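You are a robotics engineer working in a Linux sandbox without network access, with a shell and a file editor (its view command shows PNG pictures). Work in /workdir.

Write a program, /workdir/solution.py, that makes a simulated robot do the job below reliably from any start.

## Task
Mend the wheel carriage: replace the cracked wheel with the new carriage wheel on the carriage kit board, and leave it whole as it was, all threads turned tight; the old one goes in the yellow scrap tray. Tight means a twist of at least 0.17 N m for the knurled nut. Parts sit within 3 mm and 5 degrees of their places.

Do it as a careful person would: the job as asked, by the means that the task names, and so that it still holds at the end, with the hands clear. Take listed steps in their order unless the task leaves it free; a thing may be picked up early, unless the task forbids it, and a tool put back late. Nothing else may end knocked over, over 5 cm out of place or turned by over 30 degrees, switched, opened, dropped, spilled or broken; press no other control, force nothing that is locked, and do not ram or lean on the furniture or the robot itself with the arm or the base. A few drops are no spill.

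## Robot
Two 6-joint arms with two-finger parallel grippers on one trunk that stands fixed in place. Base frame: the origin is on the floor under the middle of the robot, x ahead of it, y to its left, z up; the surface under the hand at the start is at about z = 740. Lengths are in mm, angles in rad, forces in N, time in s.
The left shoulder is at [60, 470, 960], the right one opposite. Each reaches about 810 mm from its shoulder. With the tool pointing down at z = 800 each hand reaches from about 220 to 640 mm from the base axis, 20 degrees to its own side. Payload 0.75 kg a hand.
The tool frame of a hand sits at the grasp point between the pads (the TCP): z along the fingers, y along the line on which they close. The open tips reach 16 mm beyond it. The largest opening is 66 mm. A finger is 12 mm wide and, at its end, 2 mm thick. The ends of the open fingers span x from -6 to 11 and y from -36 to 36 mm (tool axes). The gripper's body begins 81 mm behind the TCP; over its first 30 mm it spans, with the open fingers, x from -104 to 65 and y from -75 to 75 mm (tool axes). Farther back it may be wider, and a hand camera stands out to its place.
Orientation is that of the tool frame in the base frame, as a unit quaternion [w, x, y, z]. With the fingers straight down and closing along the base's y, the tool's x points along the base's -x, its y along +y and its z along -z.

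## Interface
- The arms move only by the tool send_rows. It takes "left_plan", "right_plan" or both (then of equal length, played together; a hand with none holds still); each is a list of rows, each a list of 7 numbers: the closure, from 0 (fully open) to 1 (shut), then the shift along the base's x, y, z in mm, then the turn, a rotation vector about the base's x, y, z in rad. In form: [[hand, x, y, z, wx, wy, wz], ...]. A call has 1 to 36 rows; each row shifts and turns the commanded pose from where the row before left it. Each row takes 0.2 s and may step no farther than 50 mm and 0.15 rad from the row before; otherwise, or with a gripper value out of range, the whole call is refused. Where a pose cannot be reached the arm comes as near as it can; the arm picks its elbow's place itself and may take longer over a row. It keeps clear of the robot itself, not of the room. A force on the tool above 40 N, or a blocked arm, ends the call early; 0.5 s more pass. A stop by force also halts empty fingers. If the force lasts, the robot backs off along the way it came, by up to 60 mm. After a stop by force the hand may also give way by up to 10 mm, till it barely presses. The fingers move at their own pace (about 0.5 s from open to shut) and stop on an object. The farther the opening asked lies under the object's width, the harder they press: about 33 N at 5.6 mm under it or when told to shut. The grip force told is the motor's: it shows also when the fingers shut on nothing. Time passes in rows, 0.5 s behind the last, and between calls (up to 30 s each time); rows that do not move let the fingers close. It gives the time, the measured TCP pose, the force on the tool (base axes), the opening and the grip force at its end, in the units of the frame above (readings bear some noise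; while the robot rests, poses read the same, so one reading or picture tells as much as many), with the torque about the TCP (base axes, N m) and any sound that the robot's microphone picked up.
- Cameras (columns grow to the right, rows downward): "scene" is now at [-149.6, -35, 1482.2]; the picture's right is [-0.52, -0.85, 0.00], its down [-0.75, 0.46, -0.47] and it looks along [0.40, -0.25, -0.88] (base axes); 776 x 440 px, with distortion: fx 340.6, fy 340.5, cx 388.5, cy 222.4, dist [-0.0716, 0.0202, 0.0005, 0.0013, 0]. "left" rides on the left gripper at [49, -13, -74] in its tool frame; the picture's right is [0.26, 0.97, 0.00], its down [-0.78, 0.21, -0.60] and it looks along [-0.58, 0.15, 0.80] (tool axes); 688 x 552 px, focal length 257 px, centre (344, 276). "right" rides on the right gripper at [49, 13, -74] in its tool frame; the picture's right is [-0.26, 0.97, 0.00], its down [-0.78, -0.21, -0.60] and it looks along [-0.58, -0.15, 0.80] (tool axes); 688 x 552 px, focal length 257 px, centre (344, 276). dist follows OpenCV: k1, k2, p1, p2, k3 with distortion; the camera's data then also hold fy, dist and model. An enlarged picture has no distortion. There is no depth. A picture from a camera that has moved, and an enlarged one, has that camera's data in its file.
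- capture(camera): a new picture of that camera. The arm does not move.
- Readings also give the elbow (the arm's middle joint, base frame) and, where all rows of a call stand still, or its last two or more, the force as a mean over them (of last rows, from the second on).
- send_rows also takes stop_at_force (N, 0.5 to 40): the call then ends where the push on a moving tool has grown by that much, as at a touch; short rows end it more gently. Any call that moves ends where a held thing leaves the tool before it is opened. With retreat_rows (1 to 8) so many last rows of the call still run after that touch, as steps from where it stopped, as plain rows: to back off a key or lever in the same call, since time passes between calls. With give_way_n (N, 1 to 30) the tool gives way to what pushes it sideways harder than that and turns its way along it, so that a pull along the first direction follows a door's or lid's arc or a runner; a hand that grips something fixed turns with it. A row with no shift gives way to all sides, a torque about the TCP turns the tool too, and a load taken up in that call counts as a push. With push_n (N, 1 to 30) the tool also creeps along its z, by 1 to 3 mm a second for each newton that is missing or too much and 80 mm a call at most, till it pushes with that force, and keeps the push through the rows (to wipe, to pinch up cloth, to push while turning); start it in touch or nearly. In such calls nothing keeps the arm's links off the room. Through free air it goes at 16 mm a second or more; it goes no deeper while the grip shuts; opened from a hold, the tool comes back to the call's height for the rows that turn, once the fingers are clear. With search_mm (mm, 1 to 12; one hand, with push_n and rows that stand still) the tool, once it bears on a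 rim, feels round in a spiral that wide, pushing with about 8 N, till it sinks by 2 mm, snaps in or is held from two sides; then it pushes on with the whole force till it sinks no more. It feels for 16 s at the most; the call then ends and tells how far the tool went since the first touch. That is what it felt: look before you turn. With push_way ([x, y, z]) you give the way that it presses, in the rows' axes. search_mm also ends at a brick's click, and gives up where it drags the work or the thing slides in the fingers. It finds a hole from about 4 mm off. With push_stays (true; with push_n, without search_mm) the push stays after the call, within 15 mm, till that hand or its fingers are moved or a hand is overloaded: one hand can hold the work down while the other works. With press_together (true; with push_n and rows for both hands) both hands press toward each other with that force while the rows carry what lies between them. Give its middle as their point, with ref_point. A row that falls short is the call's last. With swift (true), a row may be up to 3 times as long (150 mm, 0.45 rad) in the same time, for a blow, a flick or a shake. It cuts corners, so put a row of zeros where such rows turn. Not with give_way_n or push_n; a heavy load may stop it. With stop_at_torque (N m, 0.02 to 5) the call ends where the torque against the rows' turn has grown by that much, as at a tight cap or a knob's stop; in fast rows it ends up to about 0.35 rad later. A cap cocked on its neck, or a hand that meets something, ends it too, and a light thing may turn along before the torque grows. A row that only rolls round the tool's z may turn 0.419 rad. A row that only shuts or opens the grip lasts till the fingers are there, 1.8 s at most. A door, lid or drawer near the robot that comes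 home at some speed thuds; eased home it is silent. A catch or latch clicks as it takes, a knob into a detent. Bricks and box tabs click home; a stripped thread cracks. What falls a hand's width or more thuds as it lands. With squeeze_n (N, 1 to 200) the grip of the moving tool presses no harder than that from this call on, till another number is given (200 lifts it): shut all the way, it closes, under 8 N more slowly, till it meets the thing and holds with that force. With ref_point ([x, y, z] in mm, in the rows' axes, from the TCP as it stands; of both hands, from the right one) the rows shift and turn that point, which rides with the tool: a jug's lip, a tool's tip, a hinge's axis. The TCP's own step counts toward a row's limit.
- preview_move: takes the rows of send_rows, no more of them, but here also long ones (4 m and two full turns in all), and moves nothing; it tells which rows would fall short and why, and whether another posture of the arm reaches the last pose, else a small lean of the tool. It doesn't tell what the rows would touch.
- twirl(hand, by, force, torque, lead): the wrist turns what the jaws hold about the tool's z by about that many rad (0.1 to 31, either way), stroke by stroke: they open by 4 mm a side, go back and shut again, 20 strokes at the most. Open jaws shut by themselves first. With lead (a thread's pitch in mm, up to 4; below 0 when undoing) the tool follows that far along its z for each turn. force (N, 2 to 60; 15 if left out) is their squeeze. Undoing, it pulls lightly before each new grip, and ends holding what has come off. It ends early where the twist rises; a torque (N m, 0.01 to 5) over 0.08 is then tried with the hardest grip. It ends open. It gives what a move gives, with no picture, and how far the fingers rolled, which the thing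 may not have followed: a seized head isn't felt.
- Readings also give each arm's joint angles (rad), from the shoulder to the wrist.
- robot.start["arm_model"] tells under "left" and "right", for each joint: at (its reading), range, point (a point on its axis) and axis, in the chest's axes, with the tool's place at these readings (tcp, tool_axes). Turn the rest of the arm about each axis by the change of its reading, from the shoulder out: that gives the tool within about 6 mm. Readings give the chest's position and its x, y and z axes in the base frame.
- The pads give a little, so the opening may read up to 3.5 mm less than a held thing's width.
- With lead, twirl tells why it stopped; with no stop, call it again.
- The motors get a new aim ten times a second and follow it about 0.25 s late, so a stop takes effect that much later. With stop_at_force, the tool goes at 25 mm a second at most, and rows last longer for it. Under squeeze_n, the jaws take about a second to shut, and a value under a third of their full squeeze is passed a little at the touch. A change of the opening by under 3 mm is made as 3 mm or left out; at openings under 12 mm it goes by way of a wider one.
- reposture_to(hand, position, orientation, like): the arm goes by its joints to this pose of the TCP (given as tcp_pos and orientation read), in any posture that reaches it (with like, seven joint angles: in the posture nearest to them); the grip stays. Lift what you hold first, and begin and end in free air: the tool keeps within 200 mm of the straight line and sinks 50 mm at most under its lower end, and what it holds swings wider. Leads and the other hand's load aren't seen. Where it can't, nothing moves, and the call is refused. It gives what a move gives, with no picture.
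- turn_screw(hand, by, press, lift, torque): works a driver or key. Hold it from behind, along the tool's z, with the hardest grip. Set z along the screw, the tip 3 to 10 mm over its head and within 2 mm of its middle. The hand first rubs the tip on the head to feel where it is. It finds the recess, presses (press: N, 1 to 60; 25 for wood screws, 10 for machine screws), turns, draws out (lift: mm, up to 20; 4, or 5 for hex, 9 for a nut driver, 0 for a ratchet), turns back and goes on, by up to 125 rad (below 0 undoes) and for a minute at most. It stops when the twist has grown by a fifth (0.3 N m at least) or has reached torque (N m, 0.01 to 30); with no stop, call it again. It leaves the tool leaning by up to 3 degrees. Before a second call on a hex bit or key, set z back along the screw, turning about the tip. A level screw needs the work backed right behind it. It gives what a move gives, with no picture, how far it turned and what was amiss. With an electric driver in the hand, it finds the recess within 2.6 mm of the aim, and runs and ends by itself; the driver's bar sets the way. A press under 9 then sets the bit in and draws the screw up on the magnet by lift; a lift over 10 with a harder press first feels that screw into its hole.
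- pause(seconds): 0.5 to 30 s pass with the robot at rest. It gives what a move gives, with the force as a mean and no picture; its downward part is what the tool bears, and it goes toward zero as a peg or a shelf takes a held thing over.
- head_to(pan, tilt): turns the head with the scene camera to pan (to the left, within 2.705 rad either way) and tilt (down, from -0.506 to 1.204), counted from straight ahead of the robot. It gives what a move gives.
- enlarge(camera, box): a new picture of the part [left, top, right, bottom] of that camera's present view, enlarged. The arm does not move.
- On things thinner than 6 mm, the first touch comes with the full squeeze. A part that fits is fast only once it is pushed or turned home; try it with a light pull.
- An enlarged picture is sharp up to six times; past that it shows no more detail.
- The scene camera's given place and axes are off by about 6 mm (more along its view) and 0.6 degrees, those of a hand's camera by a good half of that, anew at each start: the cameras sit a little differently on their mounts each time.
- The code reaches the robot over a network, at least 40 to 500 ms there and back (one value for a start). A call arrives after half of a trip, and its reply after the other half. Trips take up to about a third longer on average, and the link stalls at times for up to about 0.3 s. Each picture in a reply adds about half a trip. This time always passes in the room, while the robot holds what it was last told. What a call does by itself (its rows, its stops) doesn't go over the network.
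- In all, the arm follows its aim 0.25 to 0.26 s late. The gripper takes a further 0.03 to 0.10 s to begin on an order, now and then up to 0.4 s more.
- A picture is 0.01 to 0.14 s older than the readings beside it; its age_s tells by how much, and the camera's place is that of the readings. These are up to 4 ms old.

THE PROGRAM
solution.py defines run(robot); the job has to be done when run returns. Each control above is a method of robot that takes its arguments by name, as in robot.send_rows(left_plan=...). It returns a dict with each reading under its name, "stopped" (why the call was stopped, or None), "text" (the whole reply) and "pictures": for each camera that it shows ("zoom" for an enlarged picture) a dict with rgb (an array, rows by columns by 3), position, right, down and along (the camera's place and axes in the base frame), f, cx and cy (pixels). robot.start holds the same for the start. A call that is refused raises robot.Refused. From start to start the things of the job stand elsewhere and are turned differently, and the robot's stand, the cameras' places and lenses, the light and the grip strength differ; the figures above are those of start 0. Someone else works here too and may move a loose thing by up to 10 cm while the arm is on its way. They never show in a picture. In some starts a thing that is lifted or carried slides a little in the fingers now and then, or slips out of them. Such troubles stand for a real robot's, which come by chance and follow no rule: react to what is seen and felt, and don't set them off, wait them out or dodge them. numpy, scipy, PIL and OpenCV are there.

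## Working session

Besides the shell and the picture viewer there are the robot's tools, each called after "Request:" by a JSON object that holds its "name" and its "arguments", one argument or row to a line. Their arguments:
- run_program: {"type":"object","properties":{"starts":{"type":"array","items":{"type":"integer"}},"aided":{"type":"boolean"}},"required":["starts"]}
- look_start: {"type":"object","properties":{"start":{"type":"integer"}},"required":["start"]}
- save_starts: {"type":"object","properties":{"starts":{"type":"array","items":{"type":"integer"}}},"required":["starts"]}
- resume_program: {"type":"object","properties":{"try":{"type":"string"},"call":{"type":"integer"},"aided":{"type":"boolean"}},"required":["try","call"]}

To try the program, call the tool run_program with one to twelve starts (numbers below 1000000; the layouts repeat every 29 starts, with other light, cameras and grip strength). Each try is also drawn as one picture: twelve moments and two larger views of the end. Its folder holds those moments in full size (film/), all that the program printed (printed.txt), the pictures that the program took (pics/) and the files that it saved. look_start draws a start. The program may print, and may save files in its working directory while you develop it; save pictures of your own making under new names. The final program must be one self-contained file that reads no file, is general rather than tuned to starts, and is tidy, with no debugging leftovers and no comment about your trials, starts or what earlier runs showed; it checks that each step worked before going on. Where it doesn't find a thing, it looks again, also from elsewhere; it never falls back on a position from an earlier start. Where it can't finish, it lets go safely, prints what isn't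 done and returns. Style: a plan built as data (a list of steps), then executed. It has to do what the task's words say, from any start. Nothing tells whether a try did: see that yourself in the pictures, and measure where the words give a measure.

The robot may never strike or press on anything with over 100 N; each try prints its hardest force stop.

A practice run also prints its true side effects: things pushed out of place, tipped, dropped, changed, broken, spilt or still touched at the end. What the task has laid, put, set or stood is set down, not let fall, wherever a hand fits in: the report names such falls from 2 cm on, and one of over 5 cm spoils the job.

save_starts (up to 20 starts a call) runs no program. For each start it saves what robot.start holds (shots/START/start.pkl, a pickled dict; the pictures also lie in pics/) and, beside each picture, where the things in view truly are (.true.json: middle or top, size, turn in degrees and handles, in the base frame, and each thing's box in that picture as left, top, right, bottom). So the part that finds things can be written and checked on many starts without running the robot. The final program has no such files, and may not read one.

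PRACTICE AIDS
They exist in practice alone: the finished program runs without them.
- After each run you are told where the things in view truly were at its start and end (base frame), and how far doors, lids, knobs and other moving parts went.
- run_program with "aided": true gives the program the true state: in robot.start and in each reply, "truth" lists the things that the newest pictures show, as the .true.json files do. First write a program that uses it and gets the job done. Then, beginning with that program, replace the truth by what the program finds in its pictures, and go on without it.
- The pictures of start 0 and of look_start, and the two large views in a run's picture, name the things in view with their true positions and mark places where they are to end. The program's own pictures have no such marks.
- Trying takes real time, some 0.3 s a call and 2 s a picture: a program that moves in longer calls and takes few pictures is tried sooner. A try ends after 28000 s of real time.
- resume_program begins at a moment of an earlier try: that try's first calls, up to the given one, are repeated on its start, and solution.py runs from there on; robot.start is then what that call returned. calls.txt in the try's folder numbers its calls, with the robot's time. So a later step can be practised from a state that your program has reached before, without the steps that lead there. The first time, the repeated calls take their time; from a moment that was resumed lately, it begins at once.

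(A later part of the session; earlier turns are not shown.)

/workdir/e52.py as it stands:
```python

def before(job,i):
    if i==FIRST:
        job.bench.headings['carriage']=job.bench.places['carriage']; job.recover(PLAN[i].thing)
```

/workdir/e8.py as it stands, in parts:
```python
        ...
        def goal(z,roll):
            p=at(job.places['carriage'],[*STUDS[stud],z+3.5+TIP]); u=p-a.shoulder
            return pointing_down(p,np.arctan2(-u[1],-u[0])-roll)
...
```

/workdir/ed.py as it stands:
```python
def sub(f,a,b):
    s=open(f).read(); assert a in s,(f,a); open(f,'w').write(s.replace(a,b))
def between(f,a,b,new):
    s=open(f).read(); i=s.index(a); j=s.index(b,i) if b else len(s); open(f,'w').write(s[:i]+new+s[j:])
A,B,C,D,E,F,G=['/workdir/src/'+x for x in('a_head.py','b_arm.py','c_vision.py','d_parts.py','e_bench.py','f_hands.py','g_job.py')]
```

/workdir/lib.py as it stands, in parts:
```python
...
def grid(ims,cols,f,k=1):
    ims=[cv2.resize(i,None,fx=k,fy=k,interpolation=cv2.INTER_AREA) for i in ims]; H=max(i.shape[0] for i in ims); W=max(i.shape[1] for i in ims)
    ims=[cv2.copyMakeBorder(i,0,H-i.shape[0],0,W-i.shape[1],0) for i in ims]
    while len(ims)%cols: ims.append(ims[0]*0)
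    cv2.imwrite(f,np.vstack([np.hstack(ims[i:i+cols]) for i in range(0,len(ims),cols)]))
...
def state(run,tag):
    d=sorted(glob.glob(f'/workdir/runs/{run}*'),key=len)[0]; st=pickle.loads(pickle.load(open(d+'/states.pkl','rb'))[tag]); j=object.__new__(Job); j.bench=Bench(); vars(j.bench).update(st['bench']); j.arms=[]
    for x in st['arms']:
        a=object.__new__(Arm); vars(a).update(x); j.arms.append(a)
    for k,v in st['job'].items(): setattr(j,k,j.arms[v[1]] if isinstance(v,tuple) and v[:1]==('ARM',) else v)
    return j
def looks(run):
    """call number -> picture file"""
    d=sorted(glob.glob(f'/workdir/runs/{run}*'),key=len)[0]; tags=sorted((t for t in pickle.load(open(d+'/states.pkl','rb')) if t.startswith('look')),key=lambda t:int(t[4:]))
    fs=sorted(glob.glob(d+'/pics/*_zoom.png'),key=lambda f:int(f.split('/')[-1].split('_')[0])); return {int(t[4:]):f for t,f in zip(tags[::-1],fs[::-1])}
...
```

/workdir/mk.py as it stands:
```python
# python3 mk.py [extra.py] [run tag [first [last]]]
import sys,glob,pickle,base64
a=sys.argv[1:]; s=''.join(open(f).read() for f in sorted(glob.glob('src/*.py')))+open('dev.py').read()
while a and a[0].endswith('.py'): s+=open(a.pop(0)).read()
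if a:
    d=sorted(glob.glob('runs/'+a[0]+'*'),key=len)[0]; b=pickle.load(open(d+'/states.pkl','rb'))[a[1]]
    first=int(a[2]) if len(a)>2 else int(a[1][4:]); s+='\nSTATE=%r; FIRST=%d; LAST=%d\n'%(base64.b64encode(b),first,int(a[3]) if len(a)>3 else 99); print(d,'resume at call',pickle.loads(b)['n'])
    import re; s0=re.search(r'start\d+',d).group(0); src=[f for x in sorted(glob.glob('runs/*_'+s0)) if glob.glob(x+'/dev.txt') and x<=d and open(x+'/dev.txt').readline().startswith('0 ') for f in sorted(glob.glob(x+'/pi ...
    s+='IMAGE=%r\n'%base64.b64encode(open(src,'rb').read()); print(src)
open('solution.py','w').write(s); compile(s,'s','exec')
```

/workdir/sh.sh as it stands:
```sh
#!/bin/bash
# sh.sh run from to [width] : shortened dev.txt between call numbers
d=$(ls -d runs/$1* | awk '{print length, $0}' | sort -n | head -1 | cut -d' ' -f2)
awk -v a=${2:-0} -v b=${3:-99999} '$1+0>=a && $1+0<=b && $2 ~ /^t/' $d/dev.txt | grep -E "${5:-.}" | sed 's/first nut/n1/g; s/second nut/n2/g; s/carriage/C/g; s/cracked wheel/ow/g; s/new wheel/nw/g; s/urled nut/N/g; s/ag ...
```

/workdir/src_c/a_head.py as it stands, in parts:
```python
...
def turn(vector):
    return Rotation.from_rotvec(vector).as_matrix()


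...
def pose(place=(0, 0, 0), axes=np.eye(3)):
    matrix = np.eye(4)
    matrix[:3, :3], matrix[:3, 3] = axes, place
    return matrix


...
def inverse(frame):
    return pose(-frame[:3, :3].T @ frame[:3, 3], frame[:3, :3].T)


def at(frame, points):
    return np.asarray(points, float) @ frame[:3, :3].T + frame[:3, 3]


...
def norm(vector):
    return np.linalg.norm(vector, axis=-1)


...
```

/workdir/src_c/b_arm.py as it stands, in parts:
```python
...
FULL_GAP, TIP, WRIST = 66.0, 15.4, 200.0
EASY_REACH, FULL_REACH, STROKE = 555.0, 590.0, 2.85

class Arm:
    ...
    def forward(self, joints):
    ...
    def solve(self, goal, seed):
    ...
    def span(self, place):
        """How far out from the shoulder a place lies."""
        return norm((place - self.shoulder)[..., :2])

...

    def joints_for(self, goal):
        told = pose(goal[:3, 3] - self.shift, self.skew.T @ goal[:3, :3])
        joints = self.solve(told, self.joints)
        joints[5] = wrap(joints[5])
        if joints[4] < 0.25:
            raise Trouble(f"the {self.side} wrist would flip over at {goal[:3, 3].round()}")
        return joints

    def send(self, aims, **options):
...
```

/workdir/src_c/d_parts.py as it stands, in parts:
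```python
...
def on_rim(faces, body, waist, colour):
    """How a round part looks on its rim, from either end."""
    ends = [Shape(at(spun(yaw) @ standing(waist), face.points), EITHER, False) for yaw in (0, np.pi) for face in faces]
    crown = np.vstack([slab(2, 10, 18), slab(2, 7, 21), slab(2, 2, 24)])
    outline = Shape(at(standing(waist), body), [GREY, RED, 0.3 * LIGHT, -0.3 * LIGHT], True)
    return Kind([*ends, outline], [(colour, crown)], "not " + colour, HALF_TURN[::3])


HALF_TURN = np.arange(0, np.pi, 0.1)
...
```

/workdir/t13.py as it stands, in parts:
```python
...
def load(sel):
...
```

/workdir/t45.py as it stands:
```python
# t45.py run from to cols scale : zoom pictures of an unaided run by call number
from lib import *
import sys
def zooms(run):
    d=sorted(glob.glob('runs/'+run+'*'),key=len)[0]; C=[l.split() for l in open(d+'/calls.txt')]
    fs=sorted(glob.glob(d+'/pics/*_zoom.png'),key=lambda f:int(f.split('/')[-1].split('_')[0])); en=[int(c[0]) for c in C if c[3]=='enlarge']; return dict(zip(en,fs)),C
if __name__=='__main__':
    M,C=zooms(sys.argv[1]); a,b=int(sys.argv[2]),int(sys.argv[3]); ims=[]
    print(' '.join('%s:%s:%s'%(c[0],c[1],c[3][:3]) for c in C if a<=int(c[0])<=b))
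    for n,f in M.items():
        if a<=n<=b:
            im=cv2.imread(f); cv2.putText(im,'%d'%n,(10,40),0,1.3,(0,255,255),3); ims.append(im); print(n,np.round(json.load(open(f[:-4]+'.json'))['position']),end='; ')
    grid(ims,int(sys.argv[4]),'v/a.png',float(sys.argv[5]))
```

```bash
cd /workdir && cat t54.py; ./sh.sh 049_start13 325 400 300; echo; ./sh.sh 049_start9 200 260 260
```

```text
from lib import *
from t45 import zooms
ims=[]
def report(tag,v,name,mid):
    out=[]
    for nm in (name,UPENDED[name]):
        kind=PARTS[nm].kind; kind=kind._replace(ground='not '+kind.colours[0][0])
        found=[(s,g) for z in (BOARD,) for s,g in v.search(kind,np.r_[mid[:2],z],18) if s>kind.least-0.15]
        fits=[v.fit(g@spun(y),kind.shapes,LYING,5) for s,g in found for y in (0,-0.4,0.4)[:1+2*oblong(nm)]]; fits=[f for f in fits if f.edges>12]
        b=max(fits,key=lambda f:f.score) if fits else None
        out.append('%s -> %s'%(np.round([s for s,g in found][:6],2),'%.2f/%d %s'%(b.score,b.edges,b.frame[:3,3].round())+tag if b else '-'))
    print(tag,'flat',out[0],'| rim',out[1])
    im=draw(v,b.frame,kind.shapes) if b else v.image[...,::-1].clip(0,255).astype(np.uint8); c=v.pixels(mid+[0,0,12]).astype(int).clip(70,[im.shape[1]-70,im.shape[0]-70]); im=cv2.resize(im[c[1]-70:c[1]+70,c[0]-70:c[0]+70],(250,250)); cv2.putText(im,tag,(4,18),0,.6,(0,255,255),2); ims.append(im)
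def raw(M,n):
    p=pic(M[n]); v=View(p,camera_of(p)); v.hide(v.frame@inverse(MOUNTS['left']),finger_shapes(35)); return v
def ground(v,u,w,z=764):
    d=v.frame[:3,:3]@np.r_[(np.array([u,w])-v.centre)/v.focal,1]; p=v.frame[:3,3]+d*(z-v.frame[2,3])/d[2]; return p-[0,0,12]
for run,ns in (('037',(494,)),('036',(432,510,526,582,603)),('039_start1',(569,581))):
    for n in ns:
        j=at_look(run,n); j.robot.say=lambda *a:None; report('%s %d'%(run,n),j.look(),'second nut',j.place('upended second nut')[:3,3])
M,C=zooms('041_start119')
for n,u,w in ((427,256,146),(429,244,242),(431,308,104),(626,422,174),(628,360,114),(630,352,182)):
    v=raw(M,n); report('119 %d'%n,v,'second nut',ground(v,u,w))
M,C=zooms('041_start120')
for n,u,w in ((267,352,192),(269,305,175)):
    v=raw(M,n); report('120 %d'%n,v,'cracked wheel',ground(v,u,w))
for n,u,w in ((267,362,314),(269,414,230)):
    v=raw(M,n); report('flat %d'%n,v,'second nut',ground(v,u,w))
grid(ims,6,'v/a.png')
326 see nw 0.69/94 [-0.43 -0.39 1.71] [-1.2 0.7 4.6]
328 pinch nw 22.6 [0.1 0. 17.19]
330 see nw 0.85/91 [-0.27 -0.14 -0.73] [-1.1 0.7 0.2]
332 DROPPED nw
333 TROUBLE what the fingers held has slipped
339 spot tray [('0.93', [325.0, -60.0]), ('0.43', [280.0, -24.0]), ('0.40', [292.0, -99.0])]
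339 spot C [('0.96', [415.0, 120.0]), ('0.51', [355.0, 153.0]), ('0.45', [457.0, 78.0])]
339 spot n1 [('0.97', [460.0, 254.0]), ('0.62', [533.0, -274.0]), ('0.53', [529.0, -357.0])]
339 spot n2 [('1.00', [482.0, 173.0]), ('0.63', [535.0, -273.0]), ('0.55', [460.0, 261.0])]
339 spot cover [('1.00', [388.0, 30.0]), ('0.54', [421.0, -6.0]), ('0.52', [355.0, 63.0])]
339 spot nw [('0.15', [272.0, -96.0]), ('0.12', [265.0, -172.0]), ('0.12', [266.0, -141.0])]
341 spot tray [('0.93', [325.0, -60.0]), ('0.43', [280.0, -27.0]), ('0.39', [310.0, -108.0])]
341 spot C [('0.97', [418.0, 120.0]), ('0.50', [355.0, 153.0]), ('0.46', [457.0, 78.0])]
341 spot n1 [('0.61', [535.0, -273.0]), ('0.53', [529.0, -357.0]), ('0.50', [532.0, -312.0])]
341 spot n2 [('1.00', [484.0, 173.0]), ('0.61', [536.0, -276.0]), ('0.53', [530.0, -358.0])]
341 spot cover [('1.00', [388.0, 30.0]), ('0.54', [424.0, -3.0]), ('0.53', [355.0, 63.0])]
341 spot nw [('0.18', [274.0, -96.0]), ('0.13', [263.0, -202.0]), ('0.11', [262.0, -244.0])]
343 spot tray [('0.93', [322.0, -60.0]), ('0.42', [277.0, -27.0]), ('0.39', [289.0, -99.0])]
343 spot C [('0.96', [415.0, 120.0]), ('0.50', [355.0, 153.0]), ('0.45', [454.0, 78.0])]
343 spot n1 [('0.97', [458.0, 254.0]), ('0.61', [533.0, -274.0]), ('0.49', [619.0, -201.0])]
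343 spot n2 [('1.00', [481.0, 174.0]), ('0.61', [533.0, -274.0]), ('0.56', [458.0, 261.0])]
343 spot cover [('1.00', [388.0, 30.0]), ('0.53', [421.0, -3.0]), ('0.52', [355.0, 63.0])]
343 spot nw [('0.17', [271.0, -93.0]), ('0.12', [263.0, -187.0]), ('0.11', [275.0, -1.0])]
348 sight nw [314. 69. 752.] []
348 sight upended nw [314. 69. 752.] []
350 sight nw [314. 69. 752.] []
350 sight upended nw [314. 69. 752.] []
352 sight nw [314. 69. 752.] []
352 sight upended nw [314. 69. 752.] []
354 sight nw [314. 69. 752.] []
354 sight upended nw [314. 69. 752.] []
356 sight nw [314. 69. 752.] []
356 sight upended nw [314. 69. 752.] []
358 sight nw [314. 69. 752.] []
358 sight upended nw [314. 69. 752.] []
360 sight nw [245. 33. 752.] []
360 sight upended nw [245. 33. 752.] []
362 sight nw [245. 33. 752.] []
362 sight upended nw [245. 33. 752.] []
364 sight nw [245. 33. 752.] []
364 sight upended nw [245. 33. 752.] []
366 sight nw [344. 181. 752.] []
366 sight upended nw [344. 181. 752.] []
368 sight nw [344. 181. 752.] []
368 sight upended nw [344. 181. 752.] []
370 sight nw [344. 181. 752.] []
370 sight upended nw [344. 181. 752.] []
372 sight nw [328. -68. 752.] []
372 sight upended nw [328. -68. 752.] []
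374 sight nw [328. -68. 752.] []
374 sight upended nw [328. -68. 752.] []
376 sight nw [328. -68. 752.] []
376 sight upended nw [328. -68. 752.] []
378 sight nw [455. 63. 752.] []
378 sight upended nw [455. 63. 752.] []
380 sight nw [455. 63. 752.] []
380 sight upended nw [455. 63. 752.] []
382 sight nw [455. 63. 752.] []
382 sight upended nw [455. 63. 752.] []
384 sight nw [431. -38. 752.] []
384 sight upended nw [431. -38. 752.] []
386 sight nw [431. -38. 752.] []
386 sight upended nw [431. -38. 752.] []
388 sight nw [431. -38. 752.] []
388 sight upended nw [431. -38. 752.] []
390 sight nw [456. 184. 752.] []
390 sight upended nw [456. 184. 752.] []
392 sight nw [456. 184. 752.] []
392 sight upended nw [456. 184. 752.] []
394 sight nw [456. 184. 752.] []
394 sight upended nw [456. 184. 752.] []
396 sight nw [248. -105. 752.] []
396 sight upended nw [248. -105. 752.] []
398 sight nw [248. -105. 752.] []
398 sight upended nw [248. -105. 752.] []
400 sight nw [248. -105. 752.] []
400 sight upended nw [248. -105. 752.] []

202 see C 0.99/316 [0.09 0.43 0.72] [0.3 -0.6 0.2] local [0. 0. 27.]
204 see C 0.98/302 [-0.78 0.14 -0.3] [0.2 -0.4 0.2] local [0. 0. 27.]
205 pinch cover 13.3 [-0.59 0. 25.38]
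207 see cover 1.00/222 [0.2 0.04 -0.23] [-0.2 -0.5 -0.1]
210 DROPPED cover
211 TROUBLE what the fingers held has slipped
217 spot tray [('0.80', [436.0, -206.0]), ('0.35', [397.0, -236.0]), ('0.31', [391.0, -182.0])]
217 spot nw [('0.51', [353.0, -212.0]), ('0.15', [233.0, -152.0]), ('0.15', [238.0, 49.0])]
217 spot C [('0.73', [406.0, 91.0]), ('0.42', [610.0, 214.0]), ('0.40', [448.0, 148.0])]
217 spot n1 [('0.99', [422.0, 202.0]), ('0.96', [337.0, 128.0]), ('0.63', [514.0, -296.0])]
217 spot n2 [('1.00', [335.0, 127.0]), ('0.67', [424.0, 206.0]), ('0.63', [514.0, -298.0])]
217 spot cover [('0.39', [487.0, 106.0]), ('0.26', [508.0, 151.0]), ('0.24', [505.0, 61.0])]
221 sight cover [490. 107. 752.] [('1.00/249', [451.0, 91.0, 766.0]), ('1.00/249', [451.0, 91.0, 766.0])]
223 pick C 0.48 [0.89 0.12 0.52 0.08 0.53 0.12 0.89 0.06 0.53 0.13 0.89 0.05] 321 [400.9 75.56 752.69] moved [1.63 -1.08 0.18] yaw -101.6
223 pick n1 0.99 [0.81 0.8 0.81] 66 [417.01 181.49 752.5] moved [1.32 -4.17 -0.52] yaw -1.9
223 pick n2 0.24 [0. 0.] 0 [325.41 112.32 752.49] moved [0. 0. 0.] yaw 58.9
223 pick cover 0.36 [1. 0.09 0.88 0.05 0.16 0.07 0.16 0.08 0.16 0.07 0.16 0.07 0.16 0.1 0.17 0.04] 161 [451.34 88.15 766.98] moved [0.53 -2.98 1.29] yaw -96.1
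223 pick nw 0.07 [0. 0.] 0 [353.42 -212.13 760.] moved [0. 0. 0.] yaw 0.0
225 pick cover 0.36 [1. 0.07 0.89 0.04 0.13 0.06 0.2 0.08 0.39 0.06 0.2 0.08 0.14 0.01 0.13 0.05] 217 [450.5 90.38 766.03] moved [-0.31 -0.75 0.34] yaw -96.3
225 pick n1 0.16 [0. 0.] 0 [415.69 185.65 753.01] moved [0. 0. 0.] yaw -0.6
225 pick n2 0.09 [0. 0.] 0 [325.41 112.32 752.49] moved [0. 0. 0.] yaw 58.9
225 pick cover 0.36 [1. 0.08 0.89 0.04 0.39 0.01 0.4 0.04 0.38 0.02 0.42 0.04 0.37 0.01 0.38 0.04] 217 [450.49 90.37 766.06] moved [-0.01 -0. 0.03] yaw -96.3
225 pick nw 0.05 [0. 0.] 0 [353.42 -212.13 760.] moved [0. 0. 0.] yaw 0.0
227 pick cover 0.38 [1. 0.07 0.89 0.03 0.12 0.02 0.13 0.03 0.11 0.02 0.12 0.04 0.13 0.04 0.13 0.06] 212 [450.45 90.13 765.97] moved [-0.05 -0.25 -0.06] yaw -96.3
227 pick n1 0.16 [0. 0.] 0 [415.69 185.65 753.01] moved [0. 0. 0.] yaw -0.6
227 pick n2 0.09 [0. 0.] 0 [325.41 112.32 752.49] moved [0. 0. 0.] yaw 58.9
227 pick cover 0.36 [1. 0.07 0.89 0.03 0.12 0.02 0.16 0.04 0.13 0.01 0.12 0.05 0.12 0.03 0.14 0.06] 211 [450.45 90.13 765.97] moved [-0. 0. 0.] yaw -96.3
227 pick nw 0.04 [0. 0.] 0 [353.42 -212.13 760.] moved [0. 0. 0.] yaw 0.0
227 roll 0.0
227 TROUBLE the left arm does not reach [474. 88. 825.]
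231 spot tray [('0.80', [436.0, -206.0]), ('0.36', [397.0, -236.0]), ('0.32', [391.0, -182.0])]
231 spot nw [('0.51', [353.0, -212.0]), ('0.15', [235.0, -56.0]), ('0.15', [233.0, -149.0])]
231 spot C [('0.59', [400.0, 91.0]), ('0.42', [610.0, 214.0]), ('0.38', [394.0, 34.0])]
231 spot n1 [('0.99', [422.0, 202.0]), ('0.96', [337.0, 128.0]), ('0.63', [514.0, -296.0])]
231 spot n2 [('1.00', [335.0, 127.0]), ('0.67', [424.0, 206.0]), ('0.63', [514.0, -296.0])]
231 spot cover [('0.39', [475.0, 106.0]), ('0.26', [496.0, 148.0]), ('0.24', [496.0, 64.0])]
235 sight cover [450. 90. 766.] [('1.00/217', [451.0, 90.0, 766.0]), ('1.00/215', [451.0, 90.0, 766.0])]
237 pick C 0.29 [0.83 0.15 0.49 0.13] 299 [400.66 76.74 752.79] moved [-0.24 1.18 0.1] yaw -101.4
237 pick n1 0.22 [0. 0.] 0 [415.69 185.65 753.01] moved [0. 0. 0.] yaw -0.6
237 pick n2 0.95 [1. 1. 0.97] 75 [328.05 113.19 750.75] moved [2.65 0.87 -1.74] yaw 63.0
237 pick cover 0.26 [1. 0.07 0.88 0.04] 194 [450.66 89.35 767.19] moved [0.05 -0.95 1.04] yaw -96.0
237 pick nw 0.08 [0. 0.] 0 [353.42 -212.13 760.] moved [0. 0. 0.] yaw 0.0
239 pick cover 0.38 [1. 0.09 0.88 0.06 0.37 0.03 0.37 0.06 0.36 0.05 0.38 0.05 0.66 0.04 0.68 0.06] 211 [450.7 90.5 766.06] moved [0.09 0.2 -0.1] yaw -96.4
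239 pick n1 0.21 [0. 0.] 0 [415.69 185.65 753.01] moved [0. 0. 0.] yaw -0.6
239 pick n2 0.33 [1.] 41 [329.5 115.21 751.51] moved [4.09 2.89 -0.98] yaw 58.2
239 pick cover 0.38 [1. 0.09 0.88 0.06 0.37 0.05 0.37 0.07 0.36 0.05 0.38 0.06 0.66 0.04 0.68 0.05] 211 [450.7 90.5 766.05] moved [0. -0. -0.01] yaw -96.4
239 pick nw 0.06 [0. 0.] 0 [353.42 -212.13 760.] moved [0. 0. 0.] yaw 0.0
241 pick cover 0.38 [1. 0.08 0.88 0.05 0.37 0.07 0.39 0.06 0.35 0.04 0.16 0.04 0.66 0.04 0.68 0.05] 210 [450.72 90.48 766.07] moved [0.01 -0.02 0.01] yaw -96.4
241 pick n1 0.21 [0. 0.] 0 [415.69 185.65 753.01] moved [0. 0. 0.] yaw -0.6
241 pick n2 0.33 [1.] 41 [329.56 115.17 751.51] moved [4.15 2.85 -0.98] yaw 59.0
241 pick cover 0.38 [1. 0.08 0.88 0.05 0.37 0.07 0.39 0.06 0.35 0.05 0.16 0.04 0.67 0.04 0.67 0.05] 210 [450.72 90.48 766.07] moved [0. 0. 0.] yaw -96.4
241 pick nw 0.06 [0. 0.] 0 [353.42 -212.13 760.] moved [0. 0. 0.] yaw 0.0
241 roll 0.0
241 TROUBLE the left arm does not reach [475. 88. 825.]
245 spot tray [('0.80', [436.0, -206.0]), ('0.36', [397.0, -236.0]), ('0.31', [391.0, -182.0])]
245 spot nw [('0.51', [353.0, -212.0]), ('0.15', [233.0, -152.0]), ('0.14', [235.0, -61.0])]
245 spot C [('0.60', [400.0, 91.0]), ('0.41', [610.0, 214.0]), ('0.38', [394.0, 34.0])]
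245 spot n1 [('0.99', [422.0, 202.0]), ('0.96', [337.0, 128.0]), ('0.63', [514.0, -295.0])]
245 spot n2 [('1.00', [335.0, 127.0]), ('0.67', [424.0, 206.0]), ('0.63', [514.0, -296.0])]
245 spot cover [('0.39', [475.0, 106.0]), ('0.26', [496.0, 148.0]), ('0.23', [496.0, 64.0])]
249 sight cover [451. 90. 766.] [('1.00/217', [451.0, 91.0, 766.0]), ('1.00/217', [451.0, 91.0, 766.0])]
251 pick C 0.65 [0.9 0.11 0.61 0.16 0.61 0.14 0.9 0.12 0.61 0.14 0.9 0.11] 340 [399.58 76.06 752.64] moved [-1.08 -0.68 -0.15] yaw -101.5
251 pick n1 1.00 [0.76 0.76 0.76] 39 [415. 180.39 753.18] moved [-0.69 -5.26 0.17] yaw -0.6
251 pick n2 0.38 [1.] 47 [327.35 112.21 752.05] moved [1.94 -0.11 -0.44] yaw 59.5
251 pick cover 0.25 [0.99 0.06 0.87 0.06] 110 [450.15 88.88 766.57] moved [-0.46 -1.7 0.24] yaw -96.0
251 pick nw 0.03 [0. 0.] 0 [353.42 -212.13 760.] moved [0. 0. 0.] yaw 0.0
253 pick cover 0.46 [1. 0.05 0.88 0.06 0.21 0.06 0.2 0.06 0.2 0.06 0.21 0.06 0.12 0.05 0.33 0.05] 208 [450.43 89.64 765.98] moved [-0.18 -0.94 -0.35] yaw -96.4
253 pick n1 1.00 [0.8 0.82 0.79] 49 [417.64 182.72 750.37] moved [1.95 -2.94 -2.64] yaw 0.9
253 pick n2 0.24 [0. 0.] 0 [325.41 112.32 752.49] moved [0. 0. 0.] yaw 58.9
253 pick cover 0.47 [1. 0.05 0.89 0.06 0.21 0.05 0.21 0.06 0.18 0.06 0.2 0.06 0.13 0.05 0.11 0.05] 208 [450.43 89.65 766.] moved [-0. 0.01 0.02] yaw -96.4
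253 pick nw 0.01 [0. 0.] 0 [353.42 -212.13 760.] moved [0. 0. 0.] yaw 0.0
255 pick cover 0.46 [0.99 0.04 0.89 0.05 0.36 0.04 0.38 0.06 0.35 0.13 0.37 0.06 0.32 0.03 0.34 0.05] 199 [450.02 90.4 767.42] moved [-0.41 0.76 1.44] yaw -96.3
255 pick n1 1.00 [0.82 0.82 0.8] 49 [417.2 183.55 752.01] moved [1.52 -2.1 -1.] yaw -0.9
255 pick n2 0.23 [0. 0.] 0 [325.41 112.32 752.49] moved [0. 0. 0.] yaw 58.9
255 pick cover 0.45 [0.99 0.04 0.89 0.06 0.35 0.04 0.38 0.06 0.35 0.13 0.38 0.05 0.32 0.03 0.34 0.04] 199 [450.01 90.4 767.46] moved [-0.01 0. 0.04] yaw -96.3
255 pick nw 0.01 [0. 0.] 0 [353.42 -212.13 760.] moved [0. 0. 0.] yaw 0.0
255 roll 0.0
255 TROUBLE the left arm does not reach [474. 88. 825.]
259 spot tray [('0.80', [436.0, -206.0]), ('0.35', [397.0, -236.0]), ('0.31', [391.0, -182.0])]
259 spot nw [('0.52', [353.0, -212.0]), ('0.15', [233.0, -151.0]), ('0.14', [235.0, -61.0])]
259 spot C [('0.59', [400.0, 94.0]), ('0.41', [610.0, 214.0]), ('0.37', [394.0, 19.0])]
259 spot n1 [('0.99', [422.0, 202.0]), ('0.96', [337.0, 128.0]), ('0.64', [514.0, -296.0])]
259 spot n2 [('1.00', [335.0, 127.0]), ('0.67', [424.0, 206.0]), ('0.64', [514.0, -298.0])]
259 spot cover [('0.39', [475.0, 106.0]), ('0.25', [496.0, 148.0]), ('0.23', [493.0, 64.0])]
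```

```bash
cd /workdir && cat > t55.py <<'E'
from lib import *
j=state('049_start18','trouble273'); a=j.arm
print(a.pivots, a.axes, a.home)
print('upper',norm(a.pivots[2]-a.pivots[1]),'fore',norm(a.pivots[4]-a.pivots[2]),'hand',norm(a.home[:3,3]-a.pivots[4]))
print(a.tool,a.told,a.joints)
w=at(a.told,[0,0,-WRIST]); print(norm(w-a.shoulder), at(inverse(a.home),a.pivots[4]), at(inverse(a.home),a.pivots[3]))
for e in np.arange(-0.5,1,0.1):
    q=a.joints.copy(); q[2]=e; print(round(e,1), norm(at(a.forward(q)[0],[0,0,-WRIST])-a.shoulder).round(1))
import pickle
s=pickle.load(open('shots/0/start.pkl','rb')); print(s['arm_model']['right'])
E
python3 t55.py
```

```text
[[  59.91 -470.01  911.8 ]
 [  59.91 -470.01  959.9 ]
 [ 141.14 -321.63 1214.7 ]
 [ 235.47 -149.35 1252.5 ]
 [ 282.69  -63.26 1271.4 ]
 [ 281.69  -65.26 1166.6 ]] [[ 0.    0.    1.  ]
 [-0.88  0.48  0.  ]
 [-0.88  0.48  0.  ]
 [ 0.47  0.86  0.19]
 [-0.88  0.48 -0.  ]
 [-0.01 -0.02 -1.  ]] [[  -1.     -0.     -0.01  280.79]
 [  -0.      1.     -0.02  -67.06]
 [   0.01   -0.02   -1.   1071.7 ]
 [   0.      0.      0.      1.  ]]
upper 305.8415294636097 fore 300.01283884479415 hand 199.74518767850708
[[ -0.47  -0.89  -0.   329.4 ]
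 [ -0.89   0.47  -0.01  47.2 ]
 [  0.01  -0.    -1.   806.15]
 [  0.     0.     0.     1.  ]] [[ -0.43  -0.9    0.01 329.4 ]
 [ -0.9    0.43  -0.07  47.2 ]
 [  0.06  -0.04  -1.   802.7 ]
 [  0.     0.     0.     1.  ]] [ 1.11  1.14  0.53 -0.04  1.53 -0.02]
597.118243695313 [  -0.08    0.03 -199.75] [  47.34  -85.47 -178.79]
-0.5 569.3
-0.4 579.0
-0.3 587.1
-0.2 593.8
-0.1 599.1
-0.0 602.8
0.1 605.0
0.2 605.7
0.3 604.9
0.4 602.6
0.5 598.8
0.6 593.5
0.7 586.7
0.8 578.4
0.9 568.7
{'at': [0.67195, -0.01868, 0.0, 1.61251, 0.00087, 1.5687, 0.67056], 'range': [[-3.05433, 3.05433], [-1.81514, 1.22173], [0.0, 0.0], [0.03491, 3.10669], [-3.05433, 3.05433], [-1.8326, 2.19911], [-3.05433, 3.05433]], 'point': [[60.0, -470.0, -48.1], [60.0, -470.0, 0.0], [60.0, -470.0, 0.0], [102.2, -436.4, 301.1], [258.7, -312.0, 296.5], [336.9, -249.7, 294.2], [335.2, -251.0, 189.4]], 'axis': [[0.0, 0.0, 1.0], [-0.6225, 0.7826, 0.0], [0.0, 0.0, 0.0], [-0.6225, 0.7826, 0.0], [0.7824, 0.6223, -0.023], [-0.6225, 0.7826, 0.0008], [-0.0168, -0.0124, -0.9998]], 'slides': [False, False, False, False, False, False, False], 'tcp': [333.7, -252.2, 94.5], 'tool_axes': [[-0.9999, -0.0005, 0.016], [-0.0007, 0.9999, -0.0124], [-0.016, -0.0124, -0.9998]]}
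```

```bash
cd /workdir && ./sh.sh 049_start13 400 700 260 'sight.*\(|TROUBLE|pick upended|see' | head -50
```

```text
439 sight upended nw [246. -196. 752.] [('0.32/27', [265.0, -279.0, 740.0])]
457 sight upended nw [548. -295. 752.] [('0.80/35', [540.0, -302.0, 752.0])]
459 sight upended nw [548. -295. 752.] [('0.59/24', [541.0, -302.0, 752.0]), ('0.76/31', [542.0, -302.0, 752.0])]
461 sight upended nw [548. -295. 752.] [('0.63/27', [542.0, -297.0, 751.0]), ('0.63/27', [543.0, -297.0, 752.0])]
469 pick upended nw 0.35 [0.62 0.38 0.62 0.38 0. 0. 0. 0. 0. 0. 0. 0. 0. 0. 0. 0. 0.62 0.38 0.62 0.38 0. 0. 0. 0. 0. 0. 0. 0. 0. 0. 0. 0.] 26 [540.24 -302.36 751.4] moved [-0.03 0.01 -0.21] yaw -4.0
472 see upended nw 0.39/36 [1.4 -3.4 -6.26] [-0. -0.7 -3.1]
476 see FAILED upended nw 0.33/39 [2.85 0.53 -0.76] [-0. -0.1 6.1]
476 TROUBLE the upended nw is not where it should be
489 sight upended nw [542. -306. 745.] [('0.64/27', [541.0, -298.0, 751.0])]
495 sight upended nw [542. -306. 745.] [('0.74/32', [541.0, -298.0, 751.0])]
499 sight upended nw [542. -306. 745.] [('0.59/24', [542.0, -305.0, 745.0]), ('0.73/30', [541.0, -305.0, 745.0])]
501 sight upended nw [511. -363. 752.] [('0.53/31', [543.0, -307.0, 745.0]), ('0.54/30', [544.0, -307.0, 745.0])]
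503 sight upended nw [511. -363. 752.] [('0.45/34', [545.0, -306.0, 746.0]), ('0.54/26', [540.0, -319.0, 751.0])]
505 sight upended nw [511. -363. 752.] [('0.50/25', [544.0, -308.0, 745.0])]
507 sight upended nw [611. -223. 752.] [('0.44/24', [544.0, -323.0, 751.0]), ('0.54/29', [545.0, -323.0, 753.0])]
509 sight upended nw [611. -223. 752.] [('0.74/26', [541.0, -308.0, 745.0])]
513 sight upended nw [411. -187. 752.] [('0.46/26', [544.0, -309.0, 746.0])]
639 pick upended nw 0.34 [0.82 0.34 0.82 0.34 0.16 0.14 0.16 0.14 0.24 0. 0.24 0. 0.21 0. 0.21 0.] 34 [541.02 -299.39 750.71] moved [0.46 -1.54 -0.52] yaw 175.3
642 see upended nw 0.37/36 [-1.68 -0.28 -1.33] [-0. -0.2 -2.7]
644 see FAILED upended nw 0.29/36 [0.49 2.44 2.22] [0. 0.1 -3.4]
644 TROUBLE the upended nw is not where it should be
657 sight upended nw [410. -189. 752.] [('0.41/26', [542.0, -299.0, 750.0])]
```

```bash
cd /workdir && cat > p_a.py <<'E'
from ed import *
sub(B,'''    def joints_for(self, goal):
        told = pose(goal[:3, 3] - self.shift, self.skew.T @ goal[:3, :3])
        joints = self.solve(told, self.joints)
''','''    def joints_for(self, goal):
        """The joint values for a pose of the tool, which leans a little outward if the arm is too short for it."""
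        place, axes = goal[:3, 3] - self.shift, self.skew.T @ goal[:3, :3]
        for _ in range(20):
            if norm(place - WRIST * axes[:, 2] - self.shoulder) > ARM_LENGTH:
                axes = turn(np.cross(place - self.shoulder, [0, 0, 0.02 / self.span(place)])) @ axes
        joints = self.solve(pose(place, axes), self.joints)
''')
sub(B,'EASY_REACH, FULL_REACH, STROKE = 555.0, 590.0, 2.85','EASY_REACH, FULL_REACH, ARM_LENGTH, STROKE = 555.0, 590.0, 602.0, 2.85')
sub(D,'"not " + colour, HALF_TURN[::3])','"not " + colour, HALF_TURN[::3], 0.6)')
E
python3 p_a.py && python3 t54.py && python3 mk.py e52.py 049_start18 trouble273 7 8
```

```text
037 494 flat [] -> - | rim [0.53] -> 0.59/34 [594. -67. 752.]037 494
036 432 flat [] -> - | rim [] -> -
036 510 flat [] -> - | rim [0.5 0.5 0.5] -> 0.31/15 [ 250. -336.  752.]036 510
036 526 flat [] -> - | rim [] -> -
036 582 flat [] -> - | rim [0.89 0.58] -> 0.43/19 [389. -60. 752.]036 582
036 603 flat [] -> - | rim [] -> -
039_start1 569 flat [0.62] -> 0.34/21 [356. 130. 752.]039_start1 569 | rim [0.89] -> 0.64/28 [359. 128. 752.]039_start1 569
039_start1 581 flat [0.62] -> 0.37/23 [356. 129. 752.]039_start1 581 | rim [0.91] -> 0.64/29 [359. 128. 752.]039_start1 581
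119 427 flat [0.59] -> 0.32/20 [455.  93. 752.]119 427 | rim [0.9] -> 0.96/43 [452.  96. 753.]119 427
119 429 flat [0.61] -> 0.33/17 [453.  96. 752.]119 429 | rim [0.88] -> 0.73/52 [452.  98. 753.]119 429
119 431 flat [0.54] -> 0.20/14 [451.  94. 752.]119 431 | rim [0.79] -> 0.91/43 [454.  95. 754.]119 431
119 626 flat [0.62] -> 0.25/15 [447.  99. 752.]119 626 | rim [0.93] -> 0.67/30 [451. 100. 753.]119 626
119 628 flat [0.58] -> 0.31/22 [453. 102. 752.]119 628 | rim [0.92] -> 0.96/52 [451. 103. 754.]119 628
119 630 flat [0.62] -> 0.31/19 [448.  96. 752.]119 630 | rim [0.92] -> 0.68/30 [452.  99. 753.]119 630
120 267 flat [] -> - | rim [0.71] -> 1.00/41 [327. 183. 753.]120 267
120 269 flat [] -> - | rim [0.71] -> 0.97/38 [329. 182. 752.]120 269
flat 267 flat [1.] -> 1.00/48 [375. 159. 753.]flat 267 | rim [0.92] -> 0.42/16 [375. 164. 752.]flat 267
flat 269 flat [1.] -> 1.00/52 [378. 159. 753.]flat 269 | rim [0.88] -> 0.35/25 [377. 160. 752.]flat 269
runs/049_start18 resume at call 273
runs/049_start18/pics/005_zoom.png
```

Request:
{"name": "resume_program", "arguments": {
  "try": "049_start18",
  "call": 273,
  "aided": true
}}

```text
start 18: the program ran to its end; ended at 741 s after 99 calls; force stops 0; side effects: none; picture: runs/050_start18/film.png
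truly, at the start (base frame, mm): carriage plate middle [463.0, 75.0, 776.0], turned -110.0 degrees; carriage wheel middle [402.0, -209.0, 766.0], turned -86.0 degrees; carriage cover middle [463.0, 75.0, 789.0], turned -110.0 degrees; knurled nut middle [479.0, 120.0, 792.0], turned -110.0 degrees; knurled nut middle [447.0, 30.0, 792.0], turned -110.0 degrees; cracked wheel middle [445.0, 81.0, 772.0], turned -110.0 degrees; yellow scrap tray top [344.0, -46.0, 756.0], turned -90.0 degrees; scrap tray middle [344.0, -46.0, 765.0], turned -90.0 degrees; carriage kit board middle [433.0, -66.0, 752.0], turned -86.0 degrees
truly, at the end (base frame, mm): carriage plate middle [440.0, 91.0, 776.0], turned -112.0 degrees; carriage wheel middle [464.0, 103.0, 772.0], turned -112.0 degrees; carriage wheel middle [348.0, 58.0, 757.0], turned 10.0 degrees; carriage cover middle [365.0, 191.0, 762.0], turned -157.0 degrees; knurled nut middle [465.0, 205.0, 759.0], turned -151.0 degrees; knurled nut middle [374.0, 132.0, 759.0], turned -159.0 degrees; cracked wheel middle [343.0, -42.0, 761.0], turned -127.0 degrees; yellow scrap tray top [345.0, -52.0, 756.0], turned -91.0 degrees; scrap tray middle [345.0, -52.0, 765.0], turned -91.0 degrees; carriage kit board middle [433.0, -67.0, 752.0], turned -86.0 degrees; leaflet middle [750.0, 15.0, 873.0], turned -101.0 degrees
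EXC ^^^^^^^^^^^^^^^^^^^^^^^^^^^^^
  File "solution.py", line 847, in measure
    raise Trouble(f"the {name} is not where it should be")
<run_path>.Trouble: the upended new wheel is not where it should be
```

```bash
cd /workdir && sed 's/s>kind.least-0.15/s>0.15/' t54.py > t54b.py && python3 t54b.py | head -6
```

```text
037 494 flat [0.42 0.27] -> 0.46/17 [597. -66. 752.]037 494 | rim [0.53] -> 0.59/34 [594. -67. 752.]037 494
036 432 flat [] -> - | rim [] -> -
036 510 flat [0.19 0.18 0.18] -> - | rim [0.5 0.5 0.5] -> 0.31/15 [ 250. -336.  752.]036 510
036 526 flat [] -> - | rim [] -> -
036 582 flat [0.37 0.29 0.25] -> 0.33/20 [393. -59. 752.]036 582 | rim [0.89 0.58 0.27] -> 0.50/21 [395. -51. 752.]036 582
036 603 flat [] -> - | rim [] -> -
```

```bash
cd /workdir && ./sh.sh 050_start18 273 400 260 | grep -v "spot " | head -70
```

```text
273 === step 7 fit the nw
288 sight nw [359. 59. 752.] []
288 sight upended nw [359. 59. 752.] []
290 sight nw [359. 59. 752.] []
290 sight upended nw [359. 59. 752.] []
292 sight nw [359. 59. 752.] []
292 sight upended nw [359. 59. 752.] []
294 sight nw [343. -53. 752.] []
294 sight upended nw [343. -53. 752.] [('0.60/24', [343.0, 12.0, 752.0])]
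296 sight nw [343. -53. 752.] []
296 sight upended nw [343. -53. 752.] [('0.67/31', [342.0, 13.0, 752.0]), ('0.71/30', [342.0, 13.0, 752.0])]
298 sight nw [343. -53. 752.] []
298 sight upended nw [343. -53. 752.] []
300 sight nw [453. 66. 752.] []
300 sight upended nw [453. 66. 752.] []
302 sight nw [453. 66. 752.] []
302 sight upended nw [453. 66. 752.] []
304 sight nw [453. 66. 752.] []
304 sight upended nw [453. 66. 752.] []
306 sight nw [428. -43. 752.] []
306 sight upended nw [428. -43. 752.] []
308 sight nw [428. -43. 752.] []
308 sight upended nw [428. -43. 752.] []
310 sight nw [428. -43. 752.] []
310 sight upended nw [428. -43. 752.] []
312 sight nw [343. 181. 752.] []
312 sight upended nw [343. 181. 752.] []
314 sight nw [343. 181. 752.] []
314 sight upended nw [343. 181. 752.] []
316 sight nw [343. 181. 752.] []
316 sight upended nw [343. 181. 752.] []
318 sight nw [451. 188. 752.] []
318 sight upended nw [451. 188. 752.] []
320 sight nw [451. 188. 752.] []
320 sight upended nw [451. 188. 752.] []
322 sight nw [451. 188. 752.] []
322 sight upended nw [451. 188. 752.] []
324 sight nw [526. -6. 752.] []
324 sight upended nw [526. -6. 752.] []
326 sight nw [526. -6. 752.] []
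326 sight upended nw [526. -6. 752.] []
328 sight nw [526. -6. 752.] []
328 sight upended nw [526. -6. 752.] []
330 sight nw [540. 76. 752.] []
330 sight upended nw [540. 76. 752.] []
332 sight nw [540. 76. 752.] []
332 sight upended nw [540. 76. 752.] []
334 sight nw [540. 76. 752.] []
334 sight upended nw [540. 76. 752.] []
336 sight nw [541. 160. 752.] []
336 sight upended nw [541. 160. 752.] []
338 sight nw [541. 160. 752.] []
338 sight upended nw [541. 160. 752.] []
340 sight nw [541. 160. 752.] []
340 sight upended nw [541. 160. 752.] []
343 sight nw [380. -209. 752.] []
343 sight upended nw [380. -209. 752.] []
345 sight nw [380. -209. 752.] []
345 sight upended nw [380. -209. 752.] []
347 sight nw [380. -209. 752.] []
347 sight upended nw [380. -209. 752.] []
350 pick upended nw 0.68 [0.73 0.27 0.73 0.27 0.68 0.34 0.68 0.34 0.76 0.27 0.76 0.27] 31 [341.68 9.82 753.65] moved [-0.14 -3.38 1.96] yaw 90.4
350 pick n1 0.12 [0. 0.] 0 [466.07 207.53 751.54] moved [0. 0. 0.] yaw 59.8
350 pick n2 0.16 [0. 1.] 12 [379.62 137.91 752.52] moved [4.11 2.34 0.41] yaw 58.2
350 pick cover 0.20 [0. 0. 0. 0. 0. 0. 0. 0.] 0 [368.79 193.96 751.54] moved [0. 0. 0.] yaw -157.6
350 roll 0.0
353 see upended nw 0.70/64 [-0.38 -1.39 -5.92] [0.2 -0. -0.3]
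358 see upended nw 0.61/72 [-1.02 -0.75 0.12] [0.3 0. -2.3]
360 pinch upended nw 22.6 [0.35 0. 22.96]
362 see upended nw 0.65/60 [0.32 -0.04 -0.48] [1.3 -0. 0.2]
```

```bash
cd /workdir && cat t45.py; ls runs/050_start18 runs/050_start18/pics | head -60
```

```text
# t45.py run from to cols scale : zoom pictures of an unaided run by call number
from lib import *
import sys
def zooms(run):
    d=sorted(glob.glob('runs/'+run+'*'),key=len)[0]; C=[l.split() for l in open(d+'/calls.txt')]
    fs=sorted(glob.glob(d+'/pics/*_zoom.png'),key=lambda f:int(f.split('/')[-1].split('_')[0])); en=[int(c[0]) for c in C if c[3]=='enlarge']; return dict(zip(en,fs)),C
if __name__=='__main__':
    M,C=zooms(sys.argv[1]); a,b=int(sys.argv[2]),int(sys.argv[3]); ims=[]
    print(' '.join('%s:%s:%s'%(c[0],c[1],c[3][:3]) for c in C if a<=int(c[0])<=b))
    for n,f in M.items():
        if a<=n<=b:
            im=cv2.imread(f); cv2.putText(im,'%d'%n,(10,40),0,1.3,(0,255,255),3); ims.append(im); print(n,np.round(json.load(open(f[:-4]+'.json'))['position']),end='; ')
    grid(ims,int(sys.argv[4]),'v/a.png',float(sys.argv[5]))
runs/050_start18:
calls.txt
dev.txt
film
film.png
log.pkl
pics
printed.txt
solution.py
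states.pkl

runs/050_start18/pics:
323_zoom.json
323_zoom.png
326_zoom.json
326_zoom.png
328_zoom.json
328_zoom.png
330_zoom.json
330_zoom.png
333_zoom.json
333_zoom.png
335_zoom.json
335_zoom.png
337_zoom.json
337_zoom.png
339_zoom.json
339_zoom.png
342_zoom.json
342_zoom.png
344_zoom.json
344_zoom.png
346_zoom.json
346_zoom.png
348_zoom.json
348_zoom.png
350_zoom.json
350_zoom.png
353_zoom.json
353_zoom.png
355_zoom.json
355_zoom.png
357_zoom.json
357_zoom.png
359_zoom.json
359_zoom.png
361_zoom.json
361_zoom.png
363_zoom.json
363_zoom.png
366_zoom.json
366_zoom.png
368_zoom.json
368_zoom.png
370_zoom.json
370_zoom.png
372_zoom.json
372_zoom.png
374_zoom.json
374_zoom.png
```

```bash
cd /workdir && ./sh.sh 050_start18 360 400 260 | head -30; python3 - <<'E'
from lib import *
L=looks('050_start18'); ims=[]
for n in (288,290,292,294,296,298,350,353,358,362,364,368):
    if n in L:
        im=cv2.imread(L[n]); cv2.putText(im,str(n),(10,40),0,1.3,(0,255,255),3); ims.append(im)
print(sorted(L))
grid(ims,4,'v/a.png',0.55)
E
```

```text
360 pinch upended nw 22.6 [0.35 0. 22.96]
362 see upended nw 0.65/60 [0.32 -0.04 -0.48] [1.3 -0. 0.2]
362 facing 0.99901144473455
365 pick n1 0.08 [0. 0.] 0 [466.07 207.53 751.54] moved [0. 0. 0.] yaw 59.8
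365 pick n2 0.18 [0. 0.] 0 [375.51 135.57 752.11] moved [0. 0. 0.] yaw 58.4
365 pick cover 0.20 [0. 0. 0. 0. 0. 0. 0. 0.] 0 [368.79 193.96 751.54] moved [0. 0. 0.] yaw -157.6
367 see upended nw 0.66/60 [0.12 -3.38 -2.35] [-3.8 0.3 -1.5]
369 put upended nw [0.08 2.18 -1.03] [1. -1.3 -0.7]
372 see FAILED upended nw 0.12/12 [-1.56 2.93 -0.18] [-0. -0. -1.2]
372 EXC ~~~~~~~~~~~^^^^^^^^^^^^^^^
[279, 281, 283, 285, 288, 290, 292, 294, 296, 298, 300, 302, 304, 306, 308, 310, 312, 314, 316, 318, 320, 322, 324, 326, 328, 330, 332, 334, 336, 338, 340, 343, 345, 347, 350, 353, 358, 362, 365, 367, 372]
```

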